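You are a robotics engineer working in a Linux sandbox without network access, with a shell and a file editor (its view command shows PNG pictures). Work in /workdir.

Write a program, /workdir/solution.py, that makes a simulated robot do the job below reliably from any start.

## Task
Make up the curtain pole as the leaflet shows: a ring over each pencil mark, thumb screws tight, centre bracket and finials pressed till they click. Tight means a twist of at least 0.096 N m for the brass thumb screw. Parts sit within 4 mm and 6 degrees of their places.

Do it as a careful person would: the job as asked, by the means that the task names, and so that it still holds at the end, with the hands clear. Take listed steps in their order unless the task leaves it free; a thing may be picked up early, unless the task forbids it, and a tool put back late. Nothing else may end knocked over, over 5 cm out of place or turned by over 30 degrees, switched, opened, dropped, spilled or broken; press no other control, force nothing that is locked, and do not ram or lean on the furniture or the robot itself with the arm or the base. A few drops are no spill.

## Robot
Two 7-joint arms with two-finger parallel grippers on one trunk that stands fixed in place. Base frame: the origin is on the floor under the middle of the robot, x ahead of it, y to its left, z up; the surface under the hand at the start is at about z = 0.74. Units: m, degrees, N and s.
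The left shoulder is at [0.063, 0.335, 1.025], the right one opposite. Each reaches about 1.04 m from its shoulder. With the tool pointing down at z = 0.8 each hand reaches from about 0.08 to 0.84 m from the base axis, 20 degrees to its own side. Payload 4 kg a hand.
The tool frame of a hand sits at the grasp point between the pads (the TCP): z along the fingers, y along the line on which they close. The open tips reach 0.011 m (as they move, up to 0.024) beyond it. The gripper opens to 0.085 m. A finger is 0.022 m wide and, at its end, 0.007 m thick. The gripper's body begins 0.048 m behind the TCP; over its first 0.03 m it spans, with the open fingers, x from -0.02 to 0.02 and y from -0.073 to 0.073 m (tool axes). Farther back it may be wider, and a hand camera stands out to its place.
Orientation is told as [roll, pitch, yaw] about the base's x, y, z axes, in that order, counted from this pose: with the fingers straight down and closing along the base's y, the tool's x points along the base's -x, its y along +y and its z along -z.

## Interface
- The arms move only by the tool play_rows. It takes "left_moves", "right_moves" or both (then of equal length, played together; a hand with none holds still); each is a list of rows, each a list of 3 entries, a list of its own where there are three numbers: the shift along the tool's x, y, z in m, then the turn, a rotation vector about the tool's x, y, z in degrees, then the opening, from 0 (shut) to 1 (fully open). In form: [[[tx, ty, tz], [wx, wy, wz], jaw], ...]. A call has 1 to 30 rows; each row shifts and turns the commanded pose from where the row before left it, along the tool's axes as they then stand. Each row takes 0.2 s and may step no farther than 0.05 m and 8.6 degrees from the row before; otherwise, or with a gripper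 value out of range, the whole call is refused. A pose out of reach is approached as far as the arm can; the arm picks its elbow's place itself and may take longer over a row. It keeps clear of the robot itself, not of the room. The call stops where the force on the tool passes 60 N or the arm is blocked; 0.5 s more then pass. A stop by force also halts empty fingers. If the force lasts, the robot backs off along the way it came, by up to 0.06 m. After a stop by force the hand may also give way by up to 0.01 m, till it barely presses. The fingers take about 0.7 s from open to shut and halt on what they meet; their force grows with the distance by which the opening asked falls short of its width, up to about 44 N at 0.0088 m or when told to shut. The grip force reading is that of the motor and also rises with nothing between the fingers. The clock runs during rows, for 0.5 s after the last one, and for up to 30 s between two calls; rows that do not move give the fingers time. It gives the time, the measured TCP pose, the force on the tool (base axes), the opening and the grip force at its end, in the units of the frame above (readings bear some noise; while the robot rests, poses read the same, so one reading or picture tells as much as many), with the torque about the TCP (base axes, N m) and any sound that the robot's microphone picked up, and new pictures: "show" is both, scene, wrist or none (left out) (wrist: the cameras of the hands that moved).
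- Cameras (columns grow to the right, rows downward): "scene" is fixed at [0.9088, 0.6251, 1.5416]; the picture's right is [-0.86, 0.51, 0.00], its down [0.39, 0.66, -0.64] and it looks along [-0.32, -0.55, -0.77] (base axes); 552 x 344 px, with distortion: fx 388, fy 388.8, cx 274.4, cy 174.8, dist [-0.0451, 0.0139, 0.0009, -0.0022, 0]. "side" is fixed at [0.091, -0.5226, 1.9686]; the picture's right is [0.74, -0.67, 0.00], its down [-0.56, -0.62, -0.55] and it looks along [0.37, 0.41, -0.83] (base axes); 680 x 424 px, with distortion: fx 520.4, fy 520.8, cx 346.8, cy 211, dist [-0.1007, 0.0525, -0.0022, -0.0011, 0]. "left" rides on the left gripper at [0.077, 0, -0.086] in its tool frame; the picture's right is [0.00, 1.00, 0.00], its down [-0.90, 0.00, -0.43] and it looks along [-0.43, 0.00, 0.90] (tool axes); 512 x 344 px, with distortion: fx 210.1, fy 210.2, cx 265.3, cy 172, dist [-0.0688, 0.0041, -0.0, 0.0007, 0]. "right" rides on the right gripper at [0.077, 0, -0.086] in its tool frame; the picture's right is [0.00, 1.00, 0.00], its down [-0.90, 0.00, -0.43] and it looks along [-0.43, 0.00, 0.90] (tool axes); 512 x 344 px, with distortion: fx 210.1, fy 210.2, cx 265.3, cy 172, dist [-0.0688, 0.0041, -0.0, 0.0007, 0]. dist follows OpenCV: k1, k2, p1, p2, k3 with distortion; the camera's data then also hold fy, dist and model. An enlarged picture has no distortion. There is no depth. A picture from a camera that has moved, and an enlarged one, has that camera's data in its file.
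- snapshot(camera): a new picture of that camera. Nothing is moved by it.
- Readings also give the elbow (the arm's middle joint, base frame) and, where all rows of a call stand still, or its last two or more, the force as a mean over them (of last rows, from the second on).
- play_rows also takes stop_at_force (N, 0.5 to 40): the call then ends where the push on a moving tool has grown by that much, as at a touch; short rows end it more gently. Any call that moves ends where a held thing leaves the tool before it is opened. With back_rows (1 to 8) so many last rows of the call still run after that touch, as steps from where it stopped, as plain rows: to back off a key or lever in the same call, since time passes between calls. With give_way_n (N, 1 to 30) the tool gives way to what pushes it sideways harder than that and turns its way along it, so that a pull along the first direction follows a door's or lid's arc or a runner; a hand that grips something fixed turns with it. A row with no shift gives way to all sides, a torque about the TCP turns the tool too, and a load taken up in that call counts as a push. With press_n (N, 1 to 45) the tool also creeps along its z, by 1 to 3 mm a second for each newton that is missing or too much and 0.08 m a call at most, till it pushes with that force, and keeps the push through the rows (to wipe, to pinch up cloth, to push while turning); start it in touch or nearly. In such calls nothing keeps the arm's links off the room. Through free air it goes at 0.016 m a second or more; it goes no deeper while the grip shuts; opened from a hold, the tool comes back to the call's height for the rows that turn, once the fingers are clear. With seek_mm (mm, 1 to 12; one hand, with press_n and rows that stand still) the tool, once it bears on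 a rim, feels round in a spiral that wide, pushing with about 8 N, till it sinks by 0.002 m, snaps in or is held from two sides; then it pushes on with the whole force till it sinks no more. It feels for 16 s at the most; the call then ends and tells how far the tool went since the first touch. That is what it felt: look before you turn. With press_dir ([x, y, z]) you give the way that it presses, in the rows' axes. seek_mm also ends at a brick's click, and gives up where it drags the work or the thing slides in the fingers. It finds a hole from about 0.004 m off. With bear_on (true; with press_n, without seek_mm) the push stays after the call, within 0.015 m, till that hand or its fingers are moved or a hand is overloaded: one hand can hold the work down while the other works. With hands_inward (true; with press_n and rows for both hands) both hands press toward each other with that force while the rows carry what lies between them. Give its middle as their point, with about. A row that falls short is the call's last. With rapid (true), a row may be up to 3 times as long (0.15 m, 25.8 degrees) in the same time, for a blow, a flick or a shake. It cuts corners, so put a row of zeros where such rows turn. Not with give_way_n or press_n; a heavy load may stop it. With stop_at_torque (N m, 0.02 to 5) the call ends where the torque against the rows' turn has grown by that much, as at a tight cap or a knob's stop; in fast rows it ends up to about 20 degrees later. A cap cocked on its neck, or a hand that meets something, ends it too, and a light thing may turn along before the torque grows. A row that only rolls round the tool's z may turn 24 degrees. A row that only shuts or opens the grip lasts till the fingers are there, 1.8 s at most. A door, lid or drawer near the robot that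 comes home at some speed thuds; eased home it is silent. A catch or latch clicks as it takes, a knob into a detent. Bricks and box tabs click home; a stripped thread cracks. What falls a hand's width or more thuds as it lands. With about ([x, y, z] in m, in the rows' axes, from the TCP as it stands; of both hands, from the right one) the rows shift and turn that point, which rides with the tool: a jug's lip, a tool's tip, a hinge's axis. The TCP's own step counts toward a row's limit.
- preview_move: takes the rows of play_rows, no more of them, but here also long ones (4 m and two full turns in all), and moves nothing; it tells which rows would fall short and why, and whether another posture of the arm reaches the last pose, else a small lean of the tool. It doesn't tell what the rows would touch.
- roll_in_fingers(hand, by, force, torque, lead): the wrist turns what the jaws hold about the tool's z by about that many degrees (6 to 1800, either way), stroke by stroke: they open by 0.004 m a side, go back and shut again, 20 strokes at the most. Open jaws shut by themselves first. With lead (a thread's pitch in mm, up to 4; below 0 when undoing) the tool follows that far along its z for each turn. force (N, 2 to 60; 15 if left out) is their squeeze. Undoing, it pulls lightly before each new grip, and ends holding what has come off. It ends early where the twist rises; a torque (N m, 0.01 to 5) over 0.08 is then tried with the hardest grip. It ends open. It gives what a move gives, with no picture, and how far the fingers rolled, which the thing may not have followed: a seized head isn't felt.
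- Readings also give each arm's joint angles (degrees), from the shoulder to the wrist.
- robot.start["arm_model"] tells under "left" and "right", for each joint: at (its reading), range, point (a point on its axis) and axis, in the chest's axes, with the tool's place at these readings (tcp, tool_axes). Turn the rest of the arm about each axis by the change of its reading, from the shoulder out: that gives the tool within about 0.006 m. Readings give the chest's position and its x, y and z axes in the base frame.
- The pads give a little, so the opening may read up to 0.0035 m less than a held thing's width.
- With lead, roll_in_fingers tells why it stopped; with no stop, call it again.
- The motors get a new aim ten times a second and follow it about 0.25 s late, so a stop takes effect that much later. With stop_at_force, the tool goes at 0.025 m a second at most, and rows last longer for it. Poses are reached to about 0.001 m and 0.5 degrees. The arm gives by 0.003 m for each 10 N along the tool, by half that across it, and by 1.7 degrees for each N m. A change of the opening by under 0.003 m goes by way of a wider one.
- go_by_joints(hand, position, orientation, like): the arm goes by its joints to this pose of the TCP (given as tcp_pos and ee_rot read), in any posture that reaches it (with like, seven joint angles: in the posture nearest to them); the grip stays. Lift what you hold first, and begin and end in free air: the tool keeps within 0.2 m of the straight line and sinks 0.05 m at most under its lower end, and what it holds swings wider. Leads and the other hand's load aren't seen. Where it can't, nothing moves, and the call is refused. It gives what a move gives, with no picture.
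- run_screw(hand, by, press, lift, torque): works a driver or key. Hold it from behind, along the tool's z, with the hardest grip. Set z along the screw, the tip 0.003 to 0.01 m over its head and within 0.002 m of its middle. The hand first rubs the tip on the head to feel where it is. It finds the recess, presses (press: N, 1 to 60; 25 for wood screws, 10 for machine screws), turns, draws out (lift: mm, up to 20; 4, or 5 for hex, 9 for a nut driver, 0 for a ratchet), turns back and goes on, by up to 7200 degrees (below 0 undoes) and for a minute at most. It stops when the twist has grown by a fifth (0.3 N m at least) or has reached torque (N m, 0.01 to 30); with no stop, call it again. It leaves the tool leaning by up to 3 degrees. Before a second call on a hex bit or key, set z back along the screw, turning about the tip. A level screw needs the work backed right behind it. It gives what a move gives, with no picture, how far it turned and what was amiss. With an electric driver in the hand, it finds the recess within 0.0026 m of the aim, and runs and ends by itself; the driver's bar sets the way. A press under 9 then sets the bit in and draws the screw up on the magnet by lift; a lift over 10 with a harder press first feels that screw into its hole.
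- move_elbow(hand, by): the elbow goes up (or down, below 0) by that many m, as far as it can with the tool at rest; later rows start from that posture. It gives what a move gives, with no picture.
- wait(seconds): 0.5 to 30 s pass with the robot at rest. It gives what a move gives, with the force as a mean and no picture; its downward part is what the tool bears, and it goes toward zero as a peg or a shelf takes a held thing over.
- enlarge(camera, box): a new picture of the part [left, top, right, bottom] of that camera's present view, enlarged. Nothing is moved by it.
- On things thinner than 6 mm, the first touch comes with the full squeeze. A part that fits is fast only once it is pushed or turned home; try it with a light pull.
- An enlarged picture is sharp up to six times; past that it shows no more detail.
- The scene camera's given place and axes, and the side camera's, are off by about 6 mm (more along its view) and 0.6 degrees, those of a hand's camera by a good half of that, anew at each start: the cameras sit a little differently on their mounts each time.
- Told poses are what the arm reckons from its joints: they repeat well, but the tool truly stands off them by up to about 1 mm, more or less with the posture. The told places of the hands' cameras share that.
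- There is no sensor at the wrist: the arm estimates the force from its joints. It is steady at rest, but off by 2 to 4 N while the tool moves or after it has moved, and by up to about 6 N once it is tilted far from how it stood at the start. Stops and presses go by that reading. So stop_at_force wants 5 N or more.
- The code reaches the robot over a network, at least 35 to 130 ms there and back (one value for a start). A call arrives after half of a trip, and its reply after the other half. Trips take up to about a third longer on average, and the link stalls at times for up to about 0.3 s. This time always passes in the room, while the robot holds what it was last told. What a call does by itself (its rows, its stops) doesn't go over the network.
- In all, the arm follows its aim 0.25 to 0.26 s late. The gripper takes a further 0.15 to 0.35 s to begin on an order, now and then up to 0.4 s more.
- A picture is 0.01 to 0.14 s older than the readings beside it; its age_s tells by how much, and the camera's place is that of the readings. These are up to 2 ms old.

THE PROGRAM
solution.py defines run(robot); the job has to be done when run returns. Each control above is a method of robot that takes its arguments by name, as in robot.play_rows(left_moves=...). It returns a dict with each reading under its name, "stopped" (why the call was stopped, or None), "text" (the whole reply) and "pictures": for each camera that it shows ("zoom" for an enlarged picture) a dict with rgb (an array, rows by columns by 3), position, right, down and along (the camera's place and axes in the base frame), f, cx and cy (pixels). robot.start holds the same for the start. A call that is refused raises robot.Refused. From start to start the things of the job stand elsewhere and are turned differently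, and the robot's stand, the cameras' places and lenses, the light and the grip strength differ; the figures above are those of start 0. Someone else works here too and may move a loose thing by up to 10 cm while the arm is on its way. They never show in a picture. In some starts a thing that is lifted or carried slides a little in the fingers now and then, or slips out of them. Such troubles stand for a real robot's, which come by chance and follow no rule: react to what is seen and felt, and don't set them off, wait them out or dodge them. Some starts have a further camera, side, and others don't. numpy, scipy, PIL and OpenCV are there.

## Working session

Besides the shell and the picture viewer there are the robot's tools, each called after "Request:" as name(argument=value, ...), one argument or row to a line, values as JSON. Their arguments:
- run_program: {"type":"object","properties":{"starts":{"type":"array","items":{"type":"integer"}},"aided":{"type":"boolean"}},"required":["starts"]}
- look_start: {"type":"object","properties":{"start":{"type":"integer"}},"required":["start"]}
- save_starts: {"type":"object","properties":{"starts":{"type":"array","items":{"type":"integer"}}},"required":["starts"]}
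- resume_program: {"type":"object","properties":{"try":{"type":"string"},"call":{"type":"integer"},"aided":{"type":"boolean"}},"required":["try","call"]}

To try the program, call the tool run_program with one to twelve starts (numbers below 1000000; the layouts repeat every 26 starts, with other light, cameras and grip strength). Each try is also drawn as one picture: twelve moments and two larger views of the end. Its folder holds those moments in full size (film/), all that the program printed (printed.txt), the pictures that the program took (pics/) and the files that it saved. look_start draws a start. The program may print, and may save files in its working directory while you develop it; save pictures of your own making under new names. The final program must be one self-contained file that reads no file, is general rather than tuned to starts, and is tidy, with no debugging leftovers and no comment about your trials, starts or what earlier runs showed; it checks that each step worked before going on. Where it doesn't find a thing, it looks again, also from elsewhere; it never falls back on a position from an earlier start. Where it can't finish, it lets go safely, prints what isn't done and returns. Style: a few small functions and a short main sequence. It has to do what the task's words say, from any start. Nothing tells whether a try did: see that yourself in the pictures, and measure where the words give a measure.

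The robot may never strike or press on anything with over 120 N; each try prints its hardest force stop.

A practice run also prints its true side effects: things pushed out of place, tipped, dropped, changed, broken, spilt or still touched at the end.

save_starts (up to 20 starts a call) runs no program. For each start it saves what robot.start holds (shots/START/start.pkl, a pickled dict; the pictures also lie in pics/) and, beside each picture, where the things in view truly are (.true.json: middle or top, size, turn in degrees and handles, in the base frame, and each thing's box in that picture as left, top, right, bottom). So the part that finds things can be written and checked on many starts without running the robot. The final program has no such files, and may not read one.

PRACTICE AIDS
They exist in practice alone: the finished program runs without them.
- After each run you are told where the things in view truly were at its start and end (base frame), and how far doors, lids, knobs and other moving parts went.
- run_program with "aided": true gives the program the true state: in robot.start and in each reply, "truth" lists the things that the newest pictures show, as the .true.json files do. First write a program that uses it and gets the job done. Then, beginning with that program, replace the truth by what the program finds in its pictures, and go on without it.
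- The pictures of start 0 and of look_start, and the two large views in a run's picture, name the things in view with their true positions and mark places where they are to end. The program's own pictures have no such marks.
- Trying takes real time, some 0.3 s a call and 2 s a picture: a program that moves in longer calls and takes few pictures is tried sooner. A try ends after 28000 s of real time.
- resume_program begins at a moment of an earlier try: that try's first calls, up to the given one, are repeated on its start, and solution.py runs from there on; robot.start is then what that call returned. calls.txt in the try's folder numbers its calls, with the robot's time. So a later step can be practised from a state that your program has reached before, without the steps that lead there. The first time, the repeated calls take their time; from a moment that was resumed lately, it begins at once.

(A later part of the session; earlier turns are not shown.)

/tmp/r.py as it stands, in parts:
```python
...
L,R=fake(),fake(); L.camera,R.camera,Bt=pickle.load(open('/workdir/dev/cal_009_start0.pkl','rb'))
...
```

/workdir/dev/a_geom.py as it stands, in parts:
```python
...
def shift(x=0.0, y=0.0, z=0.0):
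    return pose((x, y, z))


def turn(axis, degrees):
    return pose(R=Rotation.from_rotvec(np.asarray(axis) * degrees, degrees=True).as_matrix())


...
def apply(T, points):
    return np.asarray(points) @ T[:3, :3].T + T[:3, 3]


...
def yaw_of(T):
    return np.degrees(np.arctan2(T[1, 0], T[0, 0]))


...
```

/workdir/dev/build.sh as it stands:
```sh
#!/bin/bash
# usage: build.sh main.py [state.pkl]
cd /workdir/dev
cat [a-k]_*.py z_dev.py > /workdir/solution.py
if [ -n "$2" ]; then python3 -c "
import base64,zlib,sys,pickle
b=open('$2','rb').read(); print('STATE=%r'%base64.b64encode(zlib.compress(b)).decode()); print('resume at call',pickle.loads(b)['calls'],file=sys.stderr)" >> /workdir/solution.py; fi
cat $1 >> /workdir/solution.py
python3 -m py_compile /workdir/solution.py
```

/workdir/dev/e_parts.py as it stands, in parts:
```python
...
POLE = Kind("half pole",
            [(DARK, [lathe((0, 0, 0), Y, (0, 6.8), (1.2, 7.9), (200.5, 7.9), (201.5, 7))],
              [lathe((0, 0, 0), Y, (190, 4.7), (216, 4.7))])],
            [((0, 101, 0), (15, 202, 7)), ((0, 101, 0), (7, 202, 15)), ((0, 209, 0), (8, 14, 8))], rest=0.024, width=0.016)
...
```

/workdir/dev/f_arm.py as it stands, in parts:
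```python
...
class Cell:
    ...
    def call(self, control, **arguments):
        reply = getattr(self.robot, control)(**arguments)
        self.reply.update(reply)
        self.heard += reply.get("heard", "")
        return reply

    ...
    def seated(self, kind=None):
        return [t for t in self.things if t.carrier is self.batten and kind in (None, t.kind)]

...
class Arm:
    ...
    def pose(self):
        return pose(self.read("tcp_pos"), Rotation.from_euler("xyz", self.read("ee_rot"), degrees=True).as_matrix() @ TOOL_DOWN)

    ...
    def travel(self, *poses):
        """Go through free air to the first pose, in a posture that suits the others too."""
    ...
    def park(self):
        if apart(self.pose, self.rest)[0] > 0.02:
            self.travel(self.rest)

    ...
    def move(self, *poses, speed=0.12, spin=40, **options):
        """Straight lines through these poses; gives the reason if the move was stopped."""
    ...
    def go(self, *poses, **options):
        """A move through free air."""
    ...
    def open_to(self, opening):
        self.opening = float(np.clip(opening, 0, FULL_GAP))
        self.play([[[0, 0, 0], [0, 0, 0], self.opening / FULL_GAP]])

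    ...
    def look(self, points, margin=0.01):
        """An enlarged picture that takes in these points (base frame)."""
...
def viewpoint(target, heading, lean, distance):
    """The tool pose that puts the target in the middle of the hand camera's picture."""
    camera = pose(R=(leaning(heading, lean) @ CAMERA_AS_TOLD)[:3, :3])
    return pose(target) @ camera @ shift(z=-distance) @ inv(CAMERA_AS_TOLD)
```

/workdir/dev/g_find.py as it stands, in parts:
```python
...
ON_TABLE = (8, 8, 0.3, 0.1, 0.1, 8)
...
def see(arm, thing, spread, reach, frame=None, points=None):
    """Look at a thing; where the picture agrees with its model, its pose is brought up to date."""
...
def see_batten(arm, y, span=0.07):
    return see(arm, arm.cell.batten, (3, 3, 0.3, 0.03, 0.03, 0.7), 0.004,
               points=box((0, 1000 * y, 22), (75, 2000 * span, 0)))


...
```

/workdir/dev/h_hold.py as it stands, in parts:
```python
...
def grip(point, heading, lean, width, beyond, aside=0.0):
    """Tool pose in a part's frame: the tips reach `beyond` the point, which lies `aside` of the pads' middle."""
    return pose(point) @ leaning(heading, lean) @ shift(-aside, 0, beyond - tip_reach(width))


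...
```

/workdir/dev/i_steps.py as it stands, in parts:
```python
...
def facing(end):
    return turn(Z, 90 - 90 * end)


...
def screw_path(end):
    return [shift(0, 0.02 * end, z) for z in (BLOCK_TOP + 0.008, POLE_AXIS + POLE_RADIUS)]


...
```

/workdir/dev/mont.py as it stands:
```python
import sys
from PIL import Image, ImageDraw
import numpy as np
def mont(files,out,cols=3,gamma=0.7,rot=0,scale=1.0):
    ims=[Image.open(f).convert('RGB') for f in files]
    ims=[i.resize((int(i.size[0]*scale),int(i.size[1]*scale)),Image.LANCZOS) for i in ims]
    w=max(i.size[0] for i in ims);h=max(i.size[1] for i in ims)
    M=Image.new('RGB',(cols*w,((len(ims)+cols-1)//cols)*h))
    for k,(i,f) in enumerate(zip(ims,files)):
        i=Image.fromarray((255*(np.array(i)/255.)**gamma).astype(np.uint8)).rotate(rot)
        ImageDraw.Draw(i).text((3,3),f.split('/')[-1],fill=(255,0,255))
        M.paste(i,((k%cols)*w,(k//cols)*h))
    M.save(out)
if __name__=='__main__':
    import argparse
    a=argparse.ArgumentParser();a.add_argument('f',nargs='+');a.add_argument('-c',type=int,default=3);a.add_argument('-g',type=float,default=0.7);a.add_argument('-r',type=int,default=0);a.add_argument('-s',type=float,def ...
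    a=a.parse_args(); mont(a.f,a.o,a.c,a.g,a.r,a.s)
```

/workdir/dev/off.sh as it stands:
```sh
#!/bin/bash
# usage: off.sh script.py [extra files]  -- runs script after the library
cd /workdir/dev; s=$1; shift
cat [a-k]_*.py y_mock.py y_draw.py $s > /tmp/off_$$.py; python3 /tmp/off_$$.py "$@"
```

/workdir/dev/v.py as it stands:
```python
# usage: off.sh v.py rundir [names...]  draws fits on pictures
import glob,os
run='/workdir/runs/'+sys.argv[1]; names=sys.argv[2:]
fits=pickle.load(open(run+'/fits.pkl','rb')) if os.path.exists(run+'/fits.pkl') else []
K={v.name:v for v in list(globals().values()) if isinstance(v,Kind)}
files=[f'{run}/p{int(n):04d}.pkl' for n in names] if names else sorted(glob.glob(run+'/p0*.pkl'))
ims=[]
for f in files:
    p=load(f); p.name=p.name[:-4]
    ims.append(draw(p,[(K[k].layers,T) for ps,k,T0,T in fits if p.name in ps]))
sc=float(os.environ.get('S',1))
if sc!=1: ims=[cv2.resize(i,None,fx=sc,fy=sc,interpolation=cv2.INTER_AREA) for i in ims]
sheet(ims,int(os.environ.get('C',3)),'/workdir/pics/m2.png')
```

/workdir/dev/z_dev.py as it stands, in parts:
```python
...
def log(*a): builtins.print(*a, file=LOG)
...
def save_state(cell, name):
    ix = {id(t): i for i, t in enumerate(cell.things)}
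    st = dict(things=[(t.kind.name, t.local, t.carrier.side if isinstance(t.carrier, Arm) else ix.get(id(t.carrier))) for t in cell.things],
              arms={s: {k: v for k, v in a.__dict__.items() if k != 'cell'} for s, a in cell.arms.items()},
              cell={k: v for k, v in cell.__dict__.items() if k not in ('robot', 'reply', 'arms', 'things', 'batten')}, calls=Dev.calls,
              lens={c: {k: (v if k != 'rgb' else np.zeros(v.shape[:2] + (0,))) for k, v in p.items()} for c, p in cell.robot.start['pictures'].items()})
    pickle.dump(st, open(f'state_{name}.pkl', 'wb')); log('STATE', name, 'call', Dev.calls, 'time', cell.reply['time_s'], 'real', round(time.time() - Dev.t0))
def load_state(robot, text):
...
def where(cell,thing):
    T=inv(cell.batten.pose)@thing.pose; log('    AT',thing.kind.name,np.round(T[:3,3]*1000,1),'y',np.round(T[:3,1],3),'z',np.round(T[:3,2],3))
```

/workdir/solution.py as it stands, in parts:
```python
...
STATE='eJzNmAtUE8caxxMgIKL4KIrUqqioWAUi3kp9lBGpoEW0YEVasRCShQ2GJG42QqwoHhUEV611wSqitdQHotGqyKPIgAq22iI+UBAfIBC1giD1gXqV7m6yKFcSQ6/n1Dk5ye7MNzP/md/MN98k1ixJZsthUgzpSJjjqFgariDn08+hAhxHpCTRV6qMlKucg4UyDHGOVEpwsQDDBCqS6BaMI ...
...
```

```bash
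cd /workdir; cut -c1-230 runs/018_start0/log.txt | grep -B1 'TRUE\|Error\|heard' | grep -v '^--' | tail -22; python3 dev/mont.py runs/017_start0/s0.png runs/018_start0/s1.png -c 2
```

```text
  #324 467.2 pl r10  [0.7778 0.1102 0.8775] [-0.1 44.5 169.4] F [1.0 -3.3 1.2] M[0.07 -0.05 -0.08] g 0.0195 43.6   
      TRUE [('batten', [0.786, 0.088, 0.758], -90.0, 0), ('f pole', [0.787, 0.2, 0.827], 170.0, 92), ('f pole', [0.784, -0.022, 0.827], 8.0, 92), (' screw', [0.786, 0.108, 0.851], -103.0, 0)] heard: snap
  #327 474.4 pl r10  [0.7773 0.1101 0.8776] [0.1 44.4 169.5] F [2.2 -3.7 0.9] M[0.01 -0.03 -0.32] g 0.0195 43.6   
      TRUE [('batten', [0.786, 0.088, 0.758], -90.0, 0), ('f pole', [0.787, 0.2, 0.827], 170.0, 92), ('f pole', [0.784, -0.022, 0.827], 8.0, 92), (' screw', [0.786, 0.108, 0.851], 179.0, 0)] heard: snap
  #330 481.4 pl r10  [0.777 0.1099 0.8766] [0.2 44.3 169.4] F [1.1 -3.5 0.8] M[0.12 -0.06 0.02] g 0.0195 44.0   
      TRUE [('batten', [0.785, 0.088, 0.758], -90.0, 0), ('f pole', [0.786, 0.2, 0.827], 170.0, 92), ('f pole', [0.783, -0.022, 0.827], 8.0, 92), (' screw', [0.785, 0.108, 0.85], 100.0, 0)] heard: snap
  #333 488.7 pl r10  [0.777 0.1099 0.8778] [0.1 44.5 169.3] F [1.0 -3.5 1.5] M[0.21 -0.24 0.06] g 0.0195 43.9   
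      TRUE [('batten', [0.785, 0.088, 0.758], -90.0, 0), ('f pole', [0.786, 0.2, 0.827], 170.0, 92), ('f pole', [0.783, -0.022, 0.827], 8.0, 92), (' screw', [0.785, 0.108, 0.85], 21.0, 0)] heard: snap
  #336 496.0 pl r10  [0.7766 0.1096 0.8776] [0.0 44.5 169.2] F [1.0 -3.8 0.9] M[-0.02 -0.11 0.01] g 0.0195 43.7   
      TRUE [('batten', [0.785, 0.088, 0.758], -90.0, 0), ('f pole', [0.785, 0.2, 0.827], 170.0, 92), ('f pole', [0.783, -0.022, 0.827], 8.0, 92), (' screw', [0.785, 0.108, 0.85], -59.0, 0)] heard: snap
  #339 503.0 pl r10  [0.7768 0.1096 0.8776] [0.2 44.6 169.7] F [1.3 -2.7 0.2] M[0.09 -0.17 -0.3] g 0.0195 43.9   
      TRUE [('batten', [0.785, 0.088, 0.758], -90.0, 0), ('f pole', [0.785, 0.2, 0.827], 170.0, 92), ('f pole', [0.783, -0.023, 0.827], 8.0, 92), (' screw', [0.785, 0.108, 0.85], -137.0, 0)] heard: snap
  #342 510.3 pl r10  [0.7764 0.1094 0.8772] [0.1 44.5 169.4] F [1.1 -3.3 0.1] M[-0.06 -0.16 -0.17] g 0.0195 43.8   
      TRUE [('batten', [0.784, 0.088, 0.758], -90.0, 0), ('f pole', [0.785, 0.2, 0.827], 170.0, 92), ('f pole', [0.782, -0.023, 0.827], 8.0, 92), (' screw', [0.784, 0.108, 0.85], 146.0, 0)] heard: snap
  #345 517.7 pl r10  [0.7761 0.1095 0.8775] [0.2 44.5 169.3] F [0.8 -2.4 0.5] M[0.03 -0.15 -0.06] g 0.0195 43.5   
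      TRUE [('batten', [0.784, 0.088, 0.758], -90.0, 0), ('f pole', [0.785, 0.199, 0.827], 170.0, 92), ('f pole', [0.782, -0.023, 0.827], 8.0, 92), (' screw', [0.784, 0.108, 0.849], 68.0, 0)] heard: snap
  #348 525.0 pl r10  [0.7748 0.1097 0.8781] [0.1 44.3 169.8] F [0.7 -4.3 2.3] M[0.17 0.31 0.05] g 0.0195 43.8   
      TRUE [('batten', [0.784, 0.088, 0.758], -90.0, 0), ('f pole', [0.785, 0.2, 0.827], 170.0, 92), ('f pole', [0.782, -0.023, 0.827], 8.0, 92), (' screw', [0.784, 0.108, 0.849], 25.0, 0)] heard: snap
  #352 533.0 pl r10  [0.7793 0.1088 0.8845] [-0.2 45.4 169.4] F [2.0 0.3 0.9] M[-0.15 -0.01 -0.3] g 0.0 33.8  stopped in row 10 (right hand): the held thing left the tool; the commanded pose is now the measured one {'stopped in ro
      TRUE [('batten', [0.778, 0.087, 0.758], -91.0, 0), ('f pole', [0.78, 0.199, 0.827], 169.0, 92), ('f pole', [0.774, -0.023, 0.827], 7.0, 92), (' screw', [0.779, 0.107, 0.849], 24.0, 0)] heard: snap
  #356 540.5 pl r10  [0.7823 0.108 0.8842] [-1.0 45.2 168.6] F [0.2 0.1 -0.5] M[-0.27 -0.13 -0.15] g 0.0 33.5  stopped in row 10 (right hand): the held thing left the tool; the commanded pose is now the measured one {'stopped in r
      TRUE [('batten', [0.78, 0.087, 0.758], -92.0, 0), ('f pole', [0.784, 0.199, 0.827], 169.0, 92), ('f pole', [0.775, -0.024, 0.827], 6.0, 92), (' screw', [0.781, 0.107, 0.849], 23.0, 0)] heard: snap
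```

```bash
cd /workdir/dev; cat > m_6.py <<'E'
@guarded
def run(robot):
    cell=load_state(robot,STATE); R=cell.arms['right']; L=cell.arms['left']
    s=R.load; s.carrier=cell.batten; s.local=screw_path(1)[-1]
    see(R,cell.batten,ON_TABLE,0.012); see(R,cell.batten,ON_TABLE,0.004); R.park()
    for arm,end in ((L,1),(R,-1)):
        pole=[p for p in cell.seated(POLE) if p.local[1,1]*end>0][0]; pole.local=facing(end)@shift(0,0.002,0.09)@turn(X,-1.5)
        arm.open_to(0.085)
        M=cell.batten.pose@shift(0,0.15*end,0.07)
        arm.travel(viewpoint(M[:3,3],yaw_of(M)-15*end,78,0.17))
        see_batten(arm,0.15*end,0.1); see(arm,pole,(1,4,1,2,0,1),0.007); where(cell,pole)
        arm.look(apply(M,[(0,0.06*end,0)]),0.04)
        arm.look(apply(M,[(0,-0.13*end,0.03)]),0.03)
        if end==1:
            T=cell.batten.pose@grip((0,0.15,0.0855),-90,0,0.016,0.008)
            T=pose(T[:3,3])@pose(R=cell.batten.pose[:3,:3])@turn(Y,-25)@pose(R=cell.batten.pose[:3,:3].T@T[:3,:3]); T=pose((cell.batten.pose@shift(0,0.15,0.0855))[:3,3],T[:3,:3])@shift(z=-0.016)
            arm.travel(T@shift(z=-0.06),T); arm.open_to(0.03); arm.go(T); arm.open_to(0)
            for k in range(6):
                arm.move(shift(z=0.002)@arm.aim)
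                t=cell.call('snapshot',camera='scene')['truth']; log('      TRUE',[(x['name'][-6:],x['centre'],x['yaw'],x['tilt']) for x in t if 'batten' in x['name'] or x['name']=='half pole'])
            arm.open_to(0.03); arm.go(arm.aim@shift(z=-0.06))
            t=cell.call('snapshot',camera='scene')['truth']; log('      TRUE',[(x['name'][-6:],x['centre'],x['yaw'],x['tilt']) for x in t if 'batten' in x['name'] or x['name']=='half pole'])
        arm.park()
    save_state(cell,'looked')
E
./build.sh m_6.py ../runs/018_start0/state_turned.pkl
```

```text
resume at call 361
```

Request:
resume_program(
  try="018_start0",
  call=361,
  aided=true,
)

```text
start 0: the program ran to its end; ended at 605 s after 40 calls; force stops 0; side effects: none; picture: runs/019_start0/film.png
truly, at the start (base frame, m): oak batten middle [0.783, 0.087, 0.758], turned -91.0 degrees; half pole middle [0.586, -0.022, 0.764], turned -162.0 degrees; end bracket middle [0.855, 0.058, 0.779], turned -6.0 degrees; half pole middle [0.637, -0.011, 0.764], turned -162.0 degrees; end bracket middle [0.644, -0.224, 0.779], turned 24.0 degrees; brass curtain ring middle [0.585, 0.444, 0.778], turned -91.0 degrees; brass curtain ring middle [0.584, 0.41, 0.778], turned -91.0 degrees; brass curtain ring middle [0.584, 0.376, 0.778], turned -91.0 degrees; brass curtain ring middle [0.583, 0.342, 0.778], turned -91.0 degrees; brass curtain ring middle [0.583, 0.308, 0.778], turned -91.0 degrees; brass curtain ring middle [0.582, 0.274, 0.778], turned -91.0 degrees; centre bracket middle [0.661, -0.435, 0.781], turned -133.0 degrees; brass thumb screw middle [0.578, 0.217, 0.751], turned 67.0 degrees; brass ball finial middle [0.704, -0.262, 0.765], turned -95.0 degrees; brass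 thumb screw middle [0.716, 0.28, 0.751], turned 172.0 degrees; brass ball finial middle [0.764, -0.284, 0.765], turned 104.0 degrees
truly, at the end (base frame, m): oak batten middle [0.78, 0.087, 0.758], turned -92.0 degrees; half pole middle [0.784, 0.199, 0.827], turned 168.0 degrees; end bracket middle [0.855, 0.058, 0.779], turned -6.0 degrees; half pole middle [0.774, -0.024, 0.827], turned 6.0 degrees; end bracket middle [0.644, -0.224, 0.779], turned 24.0 degrees; brass curtain ring middle [0.585, 0.444, 0.778], turned -91.0 degrees; brass curtain ring middle [0.584, 0.41, 0.778], turned -91.0 degrees; brass curtain ring middle [0.584, 0.376, 0.778], turned -91.0 degrees; brass curtain ring middle [0.583, 0.342, 0.778], turned -91.0 degrees; brass curtain ring middle [0.583, 0.308, 0.778], turned -91.0 degrees; brass curtain ring middle [0.582, 0.274, 0.778], turned -91.0 degrees; centre bracket middle [0.78, 0.087, 0.805], turned -92.0 degrees; brass thumb screw middle [0.781, 0.107, 0.849], turned 23.0 degrees; brass ball finial middle [0.704, -0.262, 0.765], turned -95.0 degrees; brass thumb screw middle [0.716, 0.28, 0.751], turned 172.0 degrees; brass ball finial middle [0.764, -0.284, 0.765], turned 104.0 degrees
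```

```bash
cd /workdir; cut -c1-200 runs/019_start0/log.txt ; S=0.9 dev/off.sh v.py 019_start0
```

```text
    fit batten ['p0362'] d=[-6.48 -2.65 -0.03] r=[-0.01  0.   -1.47] q=0.83 n=275 at [0.7798 0.0873 0.74  ]
    fit batten ['p0363'] d=[ 0.04 -0.01 -0.05] r=[-0.    0.    0.01] q=0.92 n=308 at [0.7799 0.0873 0.7399]
  #364 547.7 go r0  [0.5996 -0.3801 1.0404] [-0.2 21.9 179.7] F [0.0 -0.3 -0.7]  g 0.0281 0.0 [-6, 18, 1, 90, -4, 50, 9]  
  #365 549.5 pl l1  [0.5999 0.3805 1.0404] [0.0 22.2 180.0] F [0.85 1.72 0.67]  g 0.085 0.0   
  #366 556.6 go l0  [0.7203 0.2564 0.8212] [0.2 78.1 163.5] F [1.5 3.5 -2.7]  g 0.085 0.0 [-17, 69, -20, 116, 21, -74, 19]  
    fit batten ['p0367'] d=[-0.74 -0.02 -0.01] r=[-0.    0.   -0.02] q=0.98 n=396 at [0.7791 0.0873 0.7399]
    fit half pole ['p0368'] d=[0.54 1.48 0.55] r=[-0.49  0.   -0.15] q=0.71 n=173 at [0.7798 0.0908 0.8304]
    AT half pole [ 0.5  3.5 90.5] y [ 0.003  0.999 -0.035] z [0.    0.035 0.999]
  #371 565.2 go l0  [0.6 0.3796 1.0404] [0.0 22.0 179.9] F [0.6 1.5 -0.3]  g 0.085 0.1 [10, 18, 23, 91, -14, 51, 18]  
  #372 568.6 go l0  [0.7221 0.2384 0.9892] [-24.7 0.2 88.6] F [-0.3 2.2 -1.0]  g 0.085 0.0 [0, 36, -16, 73, 18, 48, 71]  
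  #373 569.9 go l0  [0.7519 0.2378 0.8933] [-24.9 -0.2 88.6] F [-1.2 2.7 -1.4]  g 0.085 0.0 [2, 45, -13, 74, 21, 38, 68]  
  #374 571.5 pl l1  [0.7516 0.238 0.894] [-25.0 -0.2 88.6] F [-0.16 2.03 -0.38]  g 0.0304 0.0   
  #375 572.7 pl l3  [0.7773 0.2368 0.8402] [-25.0 -0.2 88.6] F [0.3 1.7 0.1]  g 0.0304 0.2   
  #376 574.1 pl l1  [0.7774 0.2374 0.8401] [-25.1 0.2 88.6] F [1.91 2.51 -0.25]  g 0.0156 43.8   
  #377 574.9 pl l1  [0.777 0.2374 0.841] [-25.0 -0.1 89.0] F [5.4 -0.2 -2.0]  g 0.0156 44.2   
      TRUE [('batten', [0.78, 0.087, 0.758], -92.0, 0), ('f pole', [0.782, 0.199, 0.828], 172.0, 91), ('f pole', [0.774, -0.024, 0.827], 6.0, 92)]
  #379 575.8 pl l1  [0.777 0.2373 0.8419] [-24.9 -0.3 88.8] F [4.4 2.1 -2.4]  g 0.0156 44.0   
      TRUE [('batten', [0.78, 0.087, 0.758], -92.0, 0), ('f pole', [0.782, 0.199, 0.828], 174.0, 91), ('f pole', [0.774, -0.024, 0.827], 6.0, 92)]
  #381 576.6 pl l1  [0.7767 0.238 0.8439] [-24.9 -0.4 88.8] F [3.6 2.3 -3.0]  g 0.0156 44.2   
      TRUE [('batten', [0.78, 0.087, 0.758], -92.0, 0), ('f pole', [0.782, 0.199, 0.83], 178.0, 90), ('f pole', [0.774, -0.024, 0.827], 6.0, 92)]
  #383 577.5 pl l1  [0.7767 0.2378 0.8456] [-24.9 -0.5 88.7] F [2.3 1.5 -4.5]  g 0.0156 43.9   
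      TRUE [('batten', [0.78, 0.087, 0.758], -92.0, 0), ('f pole', [0.782, 0.199, 0.831], -179.0, 89), ('f pole', [0.774, -0.024, 0.827], 6.0, 92)]
  #385 578.5 pl l1  [0.7765 0.2378 0.8478] [-25.0 -0.7 88.5] F [1.5 4.2 -4.3]  g 0.0156 44.0   
      TRUE [('batten', [0.78, 0.087, 0.758], -92.0, 0), ('f pole', [0.782, 0.199, 0.833], -174.0, 88), ('f pole', [0.774, -0.024, 0.827], 6.0, 92)]
  #387 579.3 pl l1  [0.7762 0.2378 0.8503] [-25.0 -0.7 88.3] F [0.3 3.0 -6.1]  g 0.0156 43.7   
      TRUE [('batten', [0.78, 0.087, 0.758], -92.0, 0), ('f pole', [0.782, 0.199, 0.834], -171.0, 87), ('f pole', [0.774, -0.024, 0.827], 6.0, 92)]
  #389 580.6 pl l1  [0.7767 0.2379 0.852] [-25.2 0.0 88.3] F [1.43 1.6 -2.2]  g 0.0304 0.0   
  #390 582.0 pl l3  [0.7509 0.2379 0.9061] [-25.2 0.0 88.3] F [0.4 2.1 -0.1]  g 0.0304 0.1   
      TRUE [('batten', [0.78, 0.087, 0.758], -92.0, 0), ('f pole', [0.784, 0.199, 0.827], 168.0, 92), ('f pole', [0.774, -0.024, 0.827], 6.0, 92)]
  #392 585.9 go l0  [0.6003 0.3804 1.0409] [0.0 22.1 179.9] F [3.4 0.4 -0.3]  g 0.0304 0.0 [-7, 18, 0, 90, -4, 50, 9]  
  #393 587.3 pl r1  [0.6002 -0.3799 1.0401] [-0.2 21.9 179.8] F [-0.35 -0.36 0.74]  g 0.085 0.0   
  #394 594.0 go r0  [0.6801 -0.0778 0.9899] [-0.8 77.8 -167.4] F [1.0 0.6 -0.2]  g 0.085 0.0 [10, 43, -27, 120, -22, -65, 25]  
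  #395 595.9 go r0  [0.7095 -0.0774 0.8204] [-0.8 78.1 -167.7] F [1.2 -0.6 -0.1]  g 0.085 0.1 [20, 66, -10, 111, -13, -77, 9]  
    fit batten ['p0396'] d=[-0.81  0.32 -0.19] r=[0.   0.   0.03] q=0.99 n=368 at [0.7783 0.0876 0.7397]
    fit half pole ['p0397'] d=[-0.46  1.37  0.76] r=[-1.17  0.   -0.51] q=0.80 n=174 at [0.7787 0.0842 0.8305]
    AT half pole [ 0.5 -3.4 90.7] y [-0.009 -0.999 -0.047] z [-0.    -0.047  0.999]
  #400 598.5 go r0  [0.6794 -0.0773 0.9897] [-0.3 77.9 -167.2] F [1.0 0.1 0.1]  g 0.085 0.1 [10, 43, -27, 120, -22, -65, 25]  
  #401 605.1 go r0  [0.6002 -0.3801 1.04] [-0.1 22.1 -179.9] F [0.5 0.1 0.0]  g 0.085 0.0 [-25, 20, -25, 90, 9, 50, -2]  
STATE looked call 401 time 605.1 real 221
END real 221 calls 401 pics 10
```

View /workdir/pics/m2.png

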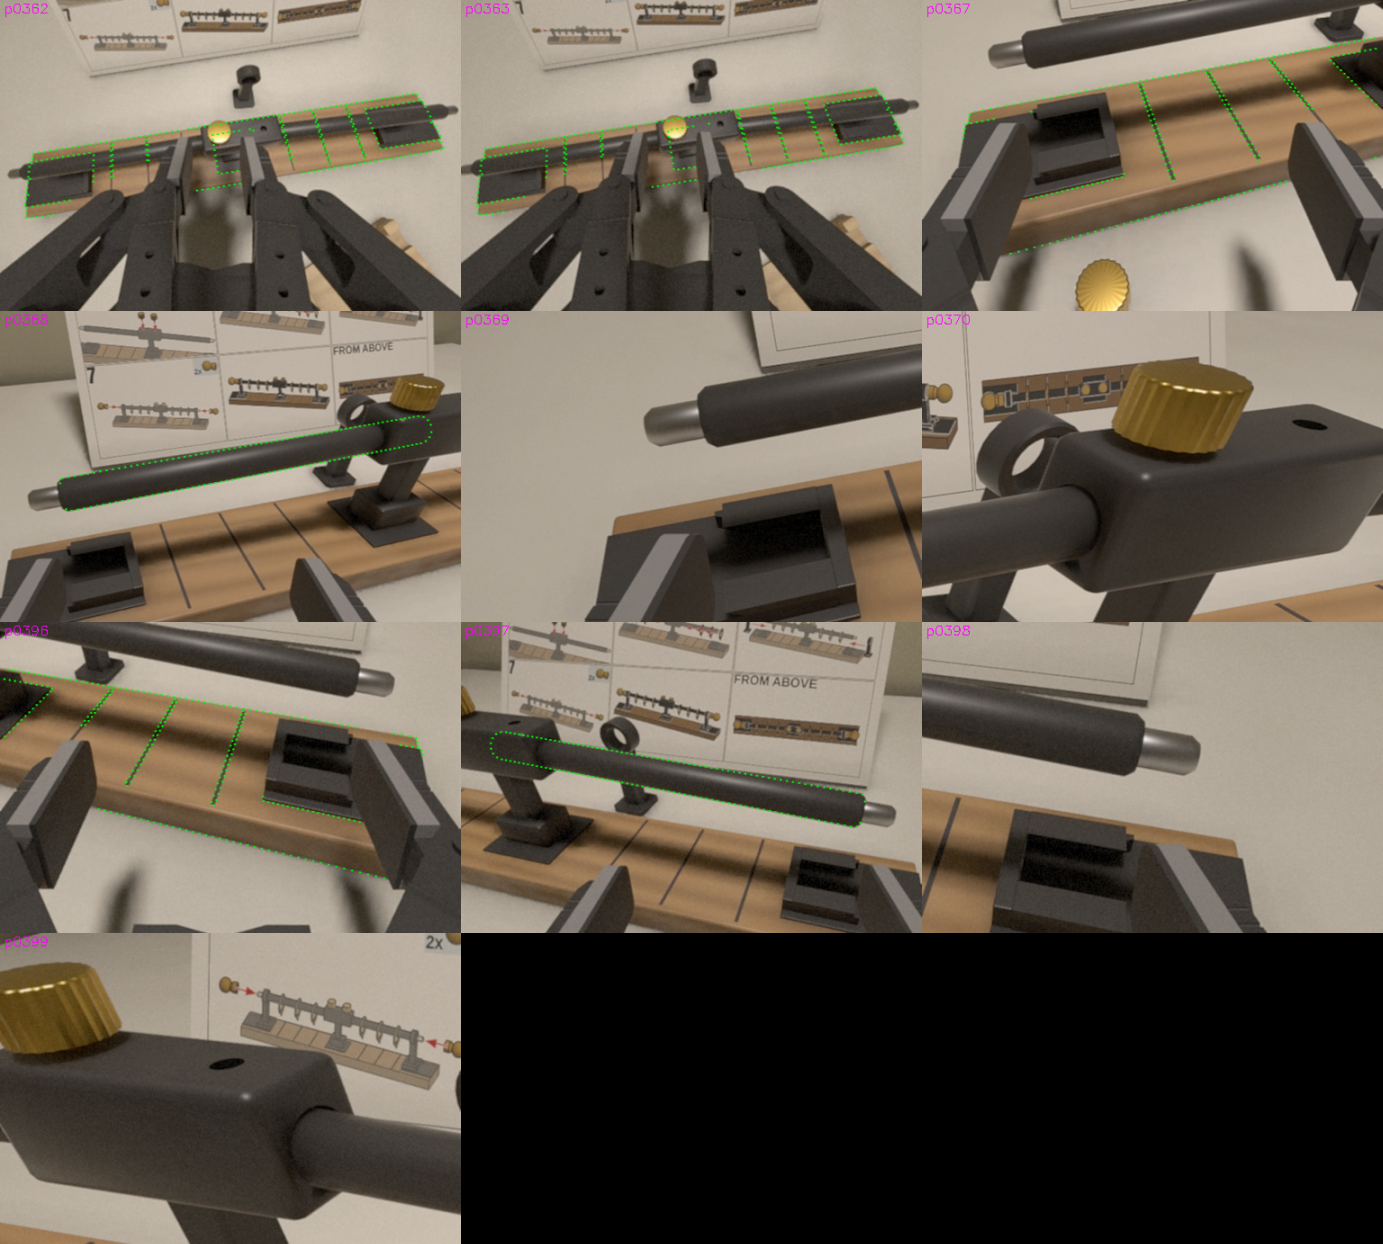

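```bash
cd /workdir/dev; ls -la; wc -l *.py; cat build.sh off.sh; cat a_geom.py b_kin.py
```

```text
total 164
drwxr-xr-x 2 agent agent  4096 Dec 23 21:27 .
drwxr-xr-x 8 agent agent  4096 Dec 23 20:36 ..
-rw-r--r-- 1 agent agent  1858 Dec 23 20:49 a_geom.py
-rw-r--r-- 1 agent agent  3037 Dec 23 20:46 b_kin.py
-rwxr-xr-x 1 agent agent   434 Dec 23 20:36 build.sh
-rw-r--r-- 1 agent agent  3651 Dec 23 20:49 c_shape.py
-rw-r--r-- 1 agent agent   600 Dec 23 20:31 cal_009_start0.pkl
-rw-r--r-- 1 agent agent   600 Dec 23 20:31 cal_009_start21.pkl
-rw-r--r-- 1 agent agent  9325 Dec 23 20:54 d_see.py
-rw-r--r-- 1 agent agent  5267 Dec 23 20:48 e_parts.py
-rw-r--r-- 1 agent agent 12852 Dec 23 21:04 f_arm.py
-rw-r--r-- 1 agent agent  1642 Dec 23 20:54 g_find.py
-rw-r--r-- 1 agent agent  6238 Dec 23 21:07 h_hold.py
-rw-r--r-- 1 agent agent   972 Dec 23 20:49 i_steps.py
-rw-r--r-- 1 agent agent  1499 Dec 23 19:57 lib0.py
-rw-r--r-- 1 agent agent  1006 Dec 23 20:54 m_1.py
-rw-r--r-- 1 agent agent  1407 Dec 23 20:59 m_2.py
-rw-r--r-- 1 agent agent  1714 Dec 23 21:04 m_3.py
-rw-r--r-- 1 agent agent   303 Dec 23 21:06 m_3a.py
-rw-r--r-- 1 agent agent  1111 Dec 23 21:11 m_4.py
-rw-r--r-- 1 agent agent  1183 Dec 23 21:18 m_5.py
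-rw-r--r-- 1 agent agent  1692 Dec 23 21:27 m_6.py
-rw-r--r-- 1 agent agent   509 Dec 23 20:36 m_survey.py
-rw-r--r-- 1 agent agent  1028 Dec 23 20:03 mont.py
-rwxr-xr-x 1 agent agent   199 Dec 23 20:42 off.sh
-rw-r--r-- 1 agent agent   385 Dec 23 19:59 truth.py
-rw-r--r-- 1 agent agent   705 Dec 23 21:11 v.py
-rw-r--r-- 1 agent agent  2837 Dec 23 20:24 x_util.py
-rw-r--r-- 1 agent agent  1293 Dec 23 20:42 y_draw.py
-rw-r--r-- 1 agent agent  3364 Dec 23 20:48 y_mock.py
-rw-r--r-- 1 agent agent  1387 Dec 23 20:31 y_off.py
-rw-r--r-- 1 agent agent  2313 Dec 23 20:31 y_shape.py
-rw-r--r-- 1 agent agent  7326 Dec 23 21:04 z_dev.py
   77 a_geom.py
   63 b_kin.py
   74 c_shape.py
  188 d_see.py
   97 e_parts.py
  276 f_arm.py
   44 g_find.py
  148 h_hold.py
   32 i_steps.py
   31 lib0.py
   25 m_1.py
   27 m_2.py
   33 m_3.py
    6 m_3a.py
   19 m_4.py
   20 m_5.py
   24 m_6.py
   13 m_survey.py
   17 mont.py
    8 truth.py
   13 v.py
   49 x_util.py
   21 y_draw.py
   50 y_mock.py
   21 y_off.py
   38 y_shape.py
  102 z_dev.py
 1516 total
#!/bin/bash
# usage: build.sh main.py [state.pkl]
cd /workdir/dev
cat [a-k]_*.py z_dev.py > /workdir/solution.py
if [ -n "$2" ]; then python3 -c "
import base64,zlib,sys,pickle
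b=open('$2','rb').read(); print('STATE=%r'%base64.b64encode(zlib.compress(b)).decode()); print('resume at call',pickle.loads(b)['calls'],file=sys.stderr)" >> /workdir/solution.py; fi
cat $1 >> /workdir/solution.py
python3 -m py_compile /workdir/solution.py
#!/bin/bash
# usage: off.sh script.py [extra files]  -- runs script after the library
cd /workdir/dev; s=$1; shift
cat [a-k]_*.py y_mock.py y_draw.py $s > /tmp/off_$$.py; python3 /tmp/off_$$.py "$@"
import functools
import itertools

import cv2
import numpy as np
from scipy import ndimage
from scipy.spatial.transform import Rotation

# ---------------------------------------------------------------- poses (4 x 4 matrices, metres and degrees)

X, Y, Z = np.eye(3)
TOOL_DOWN = np.diag([-1.0, 1.0, -1.0])


def unit(v):
    return v / np.maximum(np.linalg.norm(v, axis=-1, keepdims=True), 1e-12)


def pose(p=(0, 0, 0), R=np.eye(3)):
    T = np.eye(4)
    T[:3, :3], T[:3, 3] = R, p
    return T


def shift(x=0.0, y=0.0, z=0.0):
    return pose((x, y, z))


def turn(axis, degrees):
    return pose(R=Rotation.from_rotvec(np.asarray(axis) * degrees, degrees=True).as_matrix())


def twist(v):
    """Pose from a shift (m) and a rotation vector (rad)."""
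    return pose(v[:3], Rotation.from_rotvec(v[3:]).as_matrix())


def inv(T):
    return pose(-T[:3, :3].T @ T[:3, 3], T[:3, :3].T)


def apply(T, points):
    return np.asarray(points) @ T[:3, :3].T + T[:3, 3]


def standing(x, y, z, yaw=0.0):
    return shift(x, y, z) @ turn(Z, yaw)


def yaw_of(T):
    return np.degrees(np.arctan2(T[1, 0], T[0, 0]))


def rotvec(R):
    return Rotation.from_matrix(R[:3, :3]).as_rotvec(degrees=True)


def apart(A, B):
    """Distance and angle between two poses."""
    return np.linalg.norm(A[:3, 3] - B[:3, 3]), np.linalg.norm(rotvec(inv(A) @ B))


def angle(u, v):
    return np.degrees(np.arccos(np.clip(unit(u) @ unit(v), -1, 1)))


def between(A, B, s):
    """The pose a share s of the straight way from A to B."""
    R = A[:3, :3] @ Rotation.from_rotvec(s * rotvec(inv(A) @ B), degrees=True).as_matrix()
    return pose(A[:3, 3] + s * (B[:3, 3] - A[:3, 3]), R)


def leaning(heading, lean):
    """Tool orientation: camera uppermost, fingers leaning from straight down toward a heading."""
    return turn(Z, heading) @ turn(Y, -lean) @ turn(X, 180)


# ---------------------------------------------------------------- arm kinematics

UPPER_ARM, FOREARM, WRIST_TO_TCP = 0.4207, 0.3143, 0.3095
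JOINT_LOW = np.array([-175, -126, -175, 2, -175, -117, -175.0])
JOINT_HIGH = np.array([175, 126, 175, 145, 175, 117, 175.0])
JOINT_SIGNS = {"left": np.array([-1, 1, 1, 1, 1, 1, 1]), "right": np.array([1, 1, -1, 1, -1, 1, -1])}
SHOULDERS = {"left": np.array([0.06, 0.33, 1.025]), "right": np.array([0.06, -0.33, 1.025])}
OUTWARD = {"left": 1, "right": -1}
SWIVELS = np.arange(-40.0, 81.0, 10.0)


def _spin(axis, a):
    R = np.zeros(a.shape + (3, 3))
    i, j = (axis + 1) % 3, (axis + 2) % 3
    R[..., axis, axis] = 1
    R[..., i, i] = R[..., j, j] = np.cos(a)
    R[..., j, i], R[..., i, j] = np.sin(a), -np.sin(a)
    return R


def forward(side, joints):
    """Elbows, wrists and tool poses for an array of joint angles."""
    a = np.radians(joints) * JOINT_SIGNS[side]
    R = _spin(2, a[..., 0]) @ _spin(1, a[..., 1])
    elbow = SHOULDERS[side] + UPPER_ARM * R[..., 2]
    R = R @ _spin(2, a[..., 2]) @ _spin(1, a[..., 3])
    wrist = elbow + FOREARM * R[..., 2]
    R = R @ _spin(2, a[..., 4]) @ _spin(1, a[..., 5]) @ _spin(2, a[..., 6] + np.pi)
    T = np.zeros(R.shape[:-2] + (4, 4))
    T[..., :3, :3], T[..., :3, 3], T[..., 3, 3] = R, wrist + WRIST_TO_TCP * R[..., 2], 1
    return elbow, wrist, T


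def postures(side, T):
    """Joint angles that reach T, for each swivel of the elbow and either bend of the wrist, and their strain."""
    wrist = T[:3, 3] - WRIST_TO_TCP * T[:3, 2] - SHOULDERS[side]
    d = np.linalg.norm(wrist)
    line = wrist / d
    along = min((UPPER_ARM ** 2 - FOREARM ** 2 + d * d) / (2 * d), UPPER_ARM - 1e-6)
    up = unit(Z - line * line[2])
    out = OUTWARD[side] * np.cross(up, line)
    s = np.radians(SWIVELS)[:, None]
    elbow = along * line + np.sqrt(UPPER_ARM ** 2 - along ** 2) * (np.cos(s) * up + np.sin(s) * out)
    a1, a2 = np.arctan2(elbow[:, 1], elbow[:, 0]), np.arccos(elbow[:, 2] / UPPER_ARM)
    R = _spin(2, a1) @ _spin(1, a2)
    fore = np.einsum("nji,nj->ni", R, unit(wrist - elbow))
    a3, a4 = np.arctan2(fore[:, 1], fore[:, 0]), np.arccos(np.clip(fore[:, 2], -1, 1))
    M = np.swapaxes(R @ _spin(2, a3) @ _spin(1, a4), 1, 2) @ T[:3, :3] @ np.diag([-1.0, -1, 1])
    a5, a6 = np.arctan2(M[:, 1, 2], M[:, 0, 2]), np.arccos(np.clip(M[:, 2, 2], -1, 1))
    a7 = np.arctan2(M[:, 2, 1], -M[:, 2, 0])
    a = np.vstack([np.c_[a1, a2, a3, a4, a5, a6, a7], np.c_[a1, a2, a3, a4, a5 + np.pi, -a6, a7 + np.pi]])
    joints = (np.degrees(a) * JOINT_SIGNS[side] + 180) % 360 - 180
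    margin = np.minimum(joints - JOINT_LOW, JOINT_HIGH - joints)
    strain = (np.clip(1 - margin / [40, 25, 40, 35, 50, 25, 60], 0, None) ** 2).sum(1) * 3
    strain += (np.tile(SWIVELS - 15, 2) / 60) ** 2 + (np.clip(np.abs(joints[:, 2]) - 50, 0, None) / 60) ** 2
    strain[(margin < [5, 5, 5, 8, 8, 5, 12]).any(1) | (d > UPPER_ARM + FOREARM - 0.004)] = np.inf
    return joints, strain


def strain_at(side, T):
    return postures(side, T)[1].min()
```

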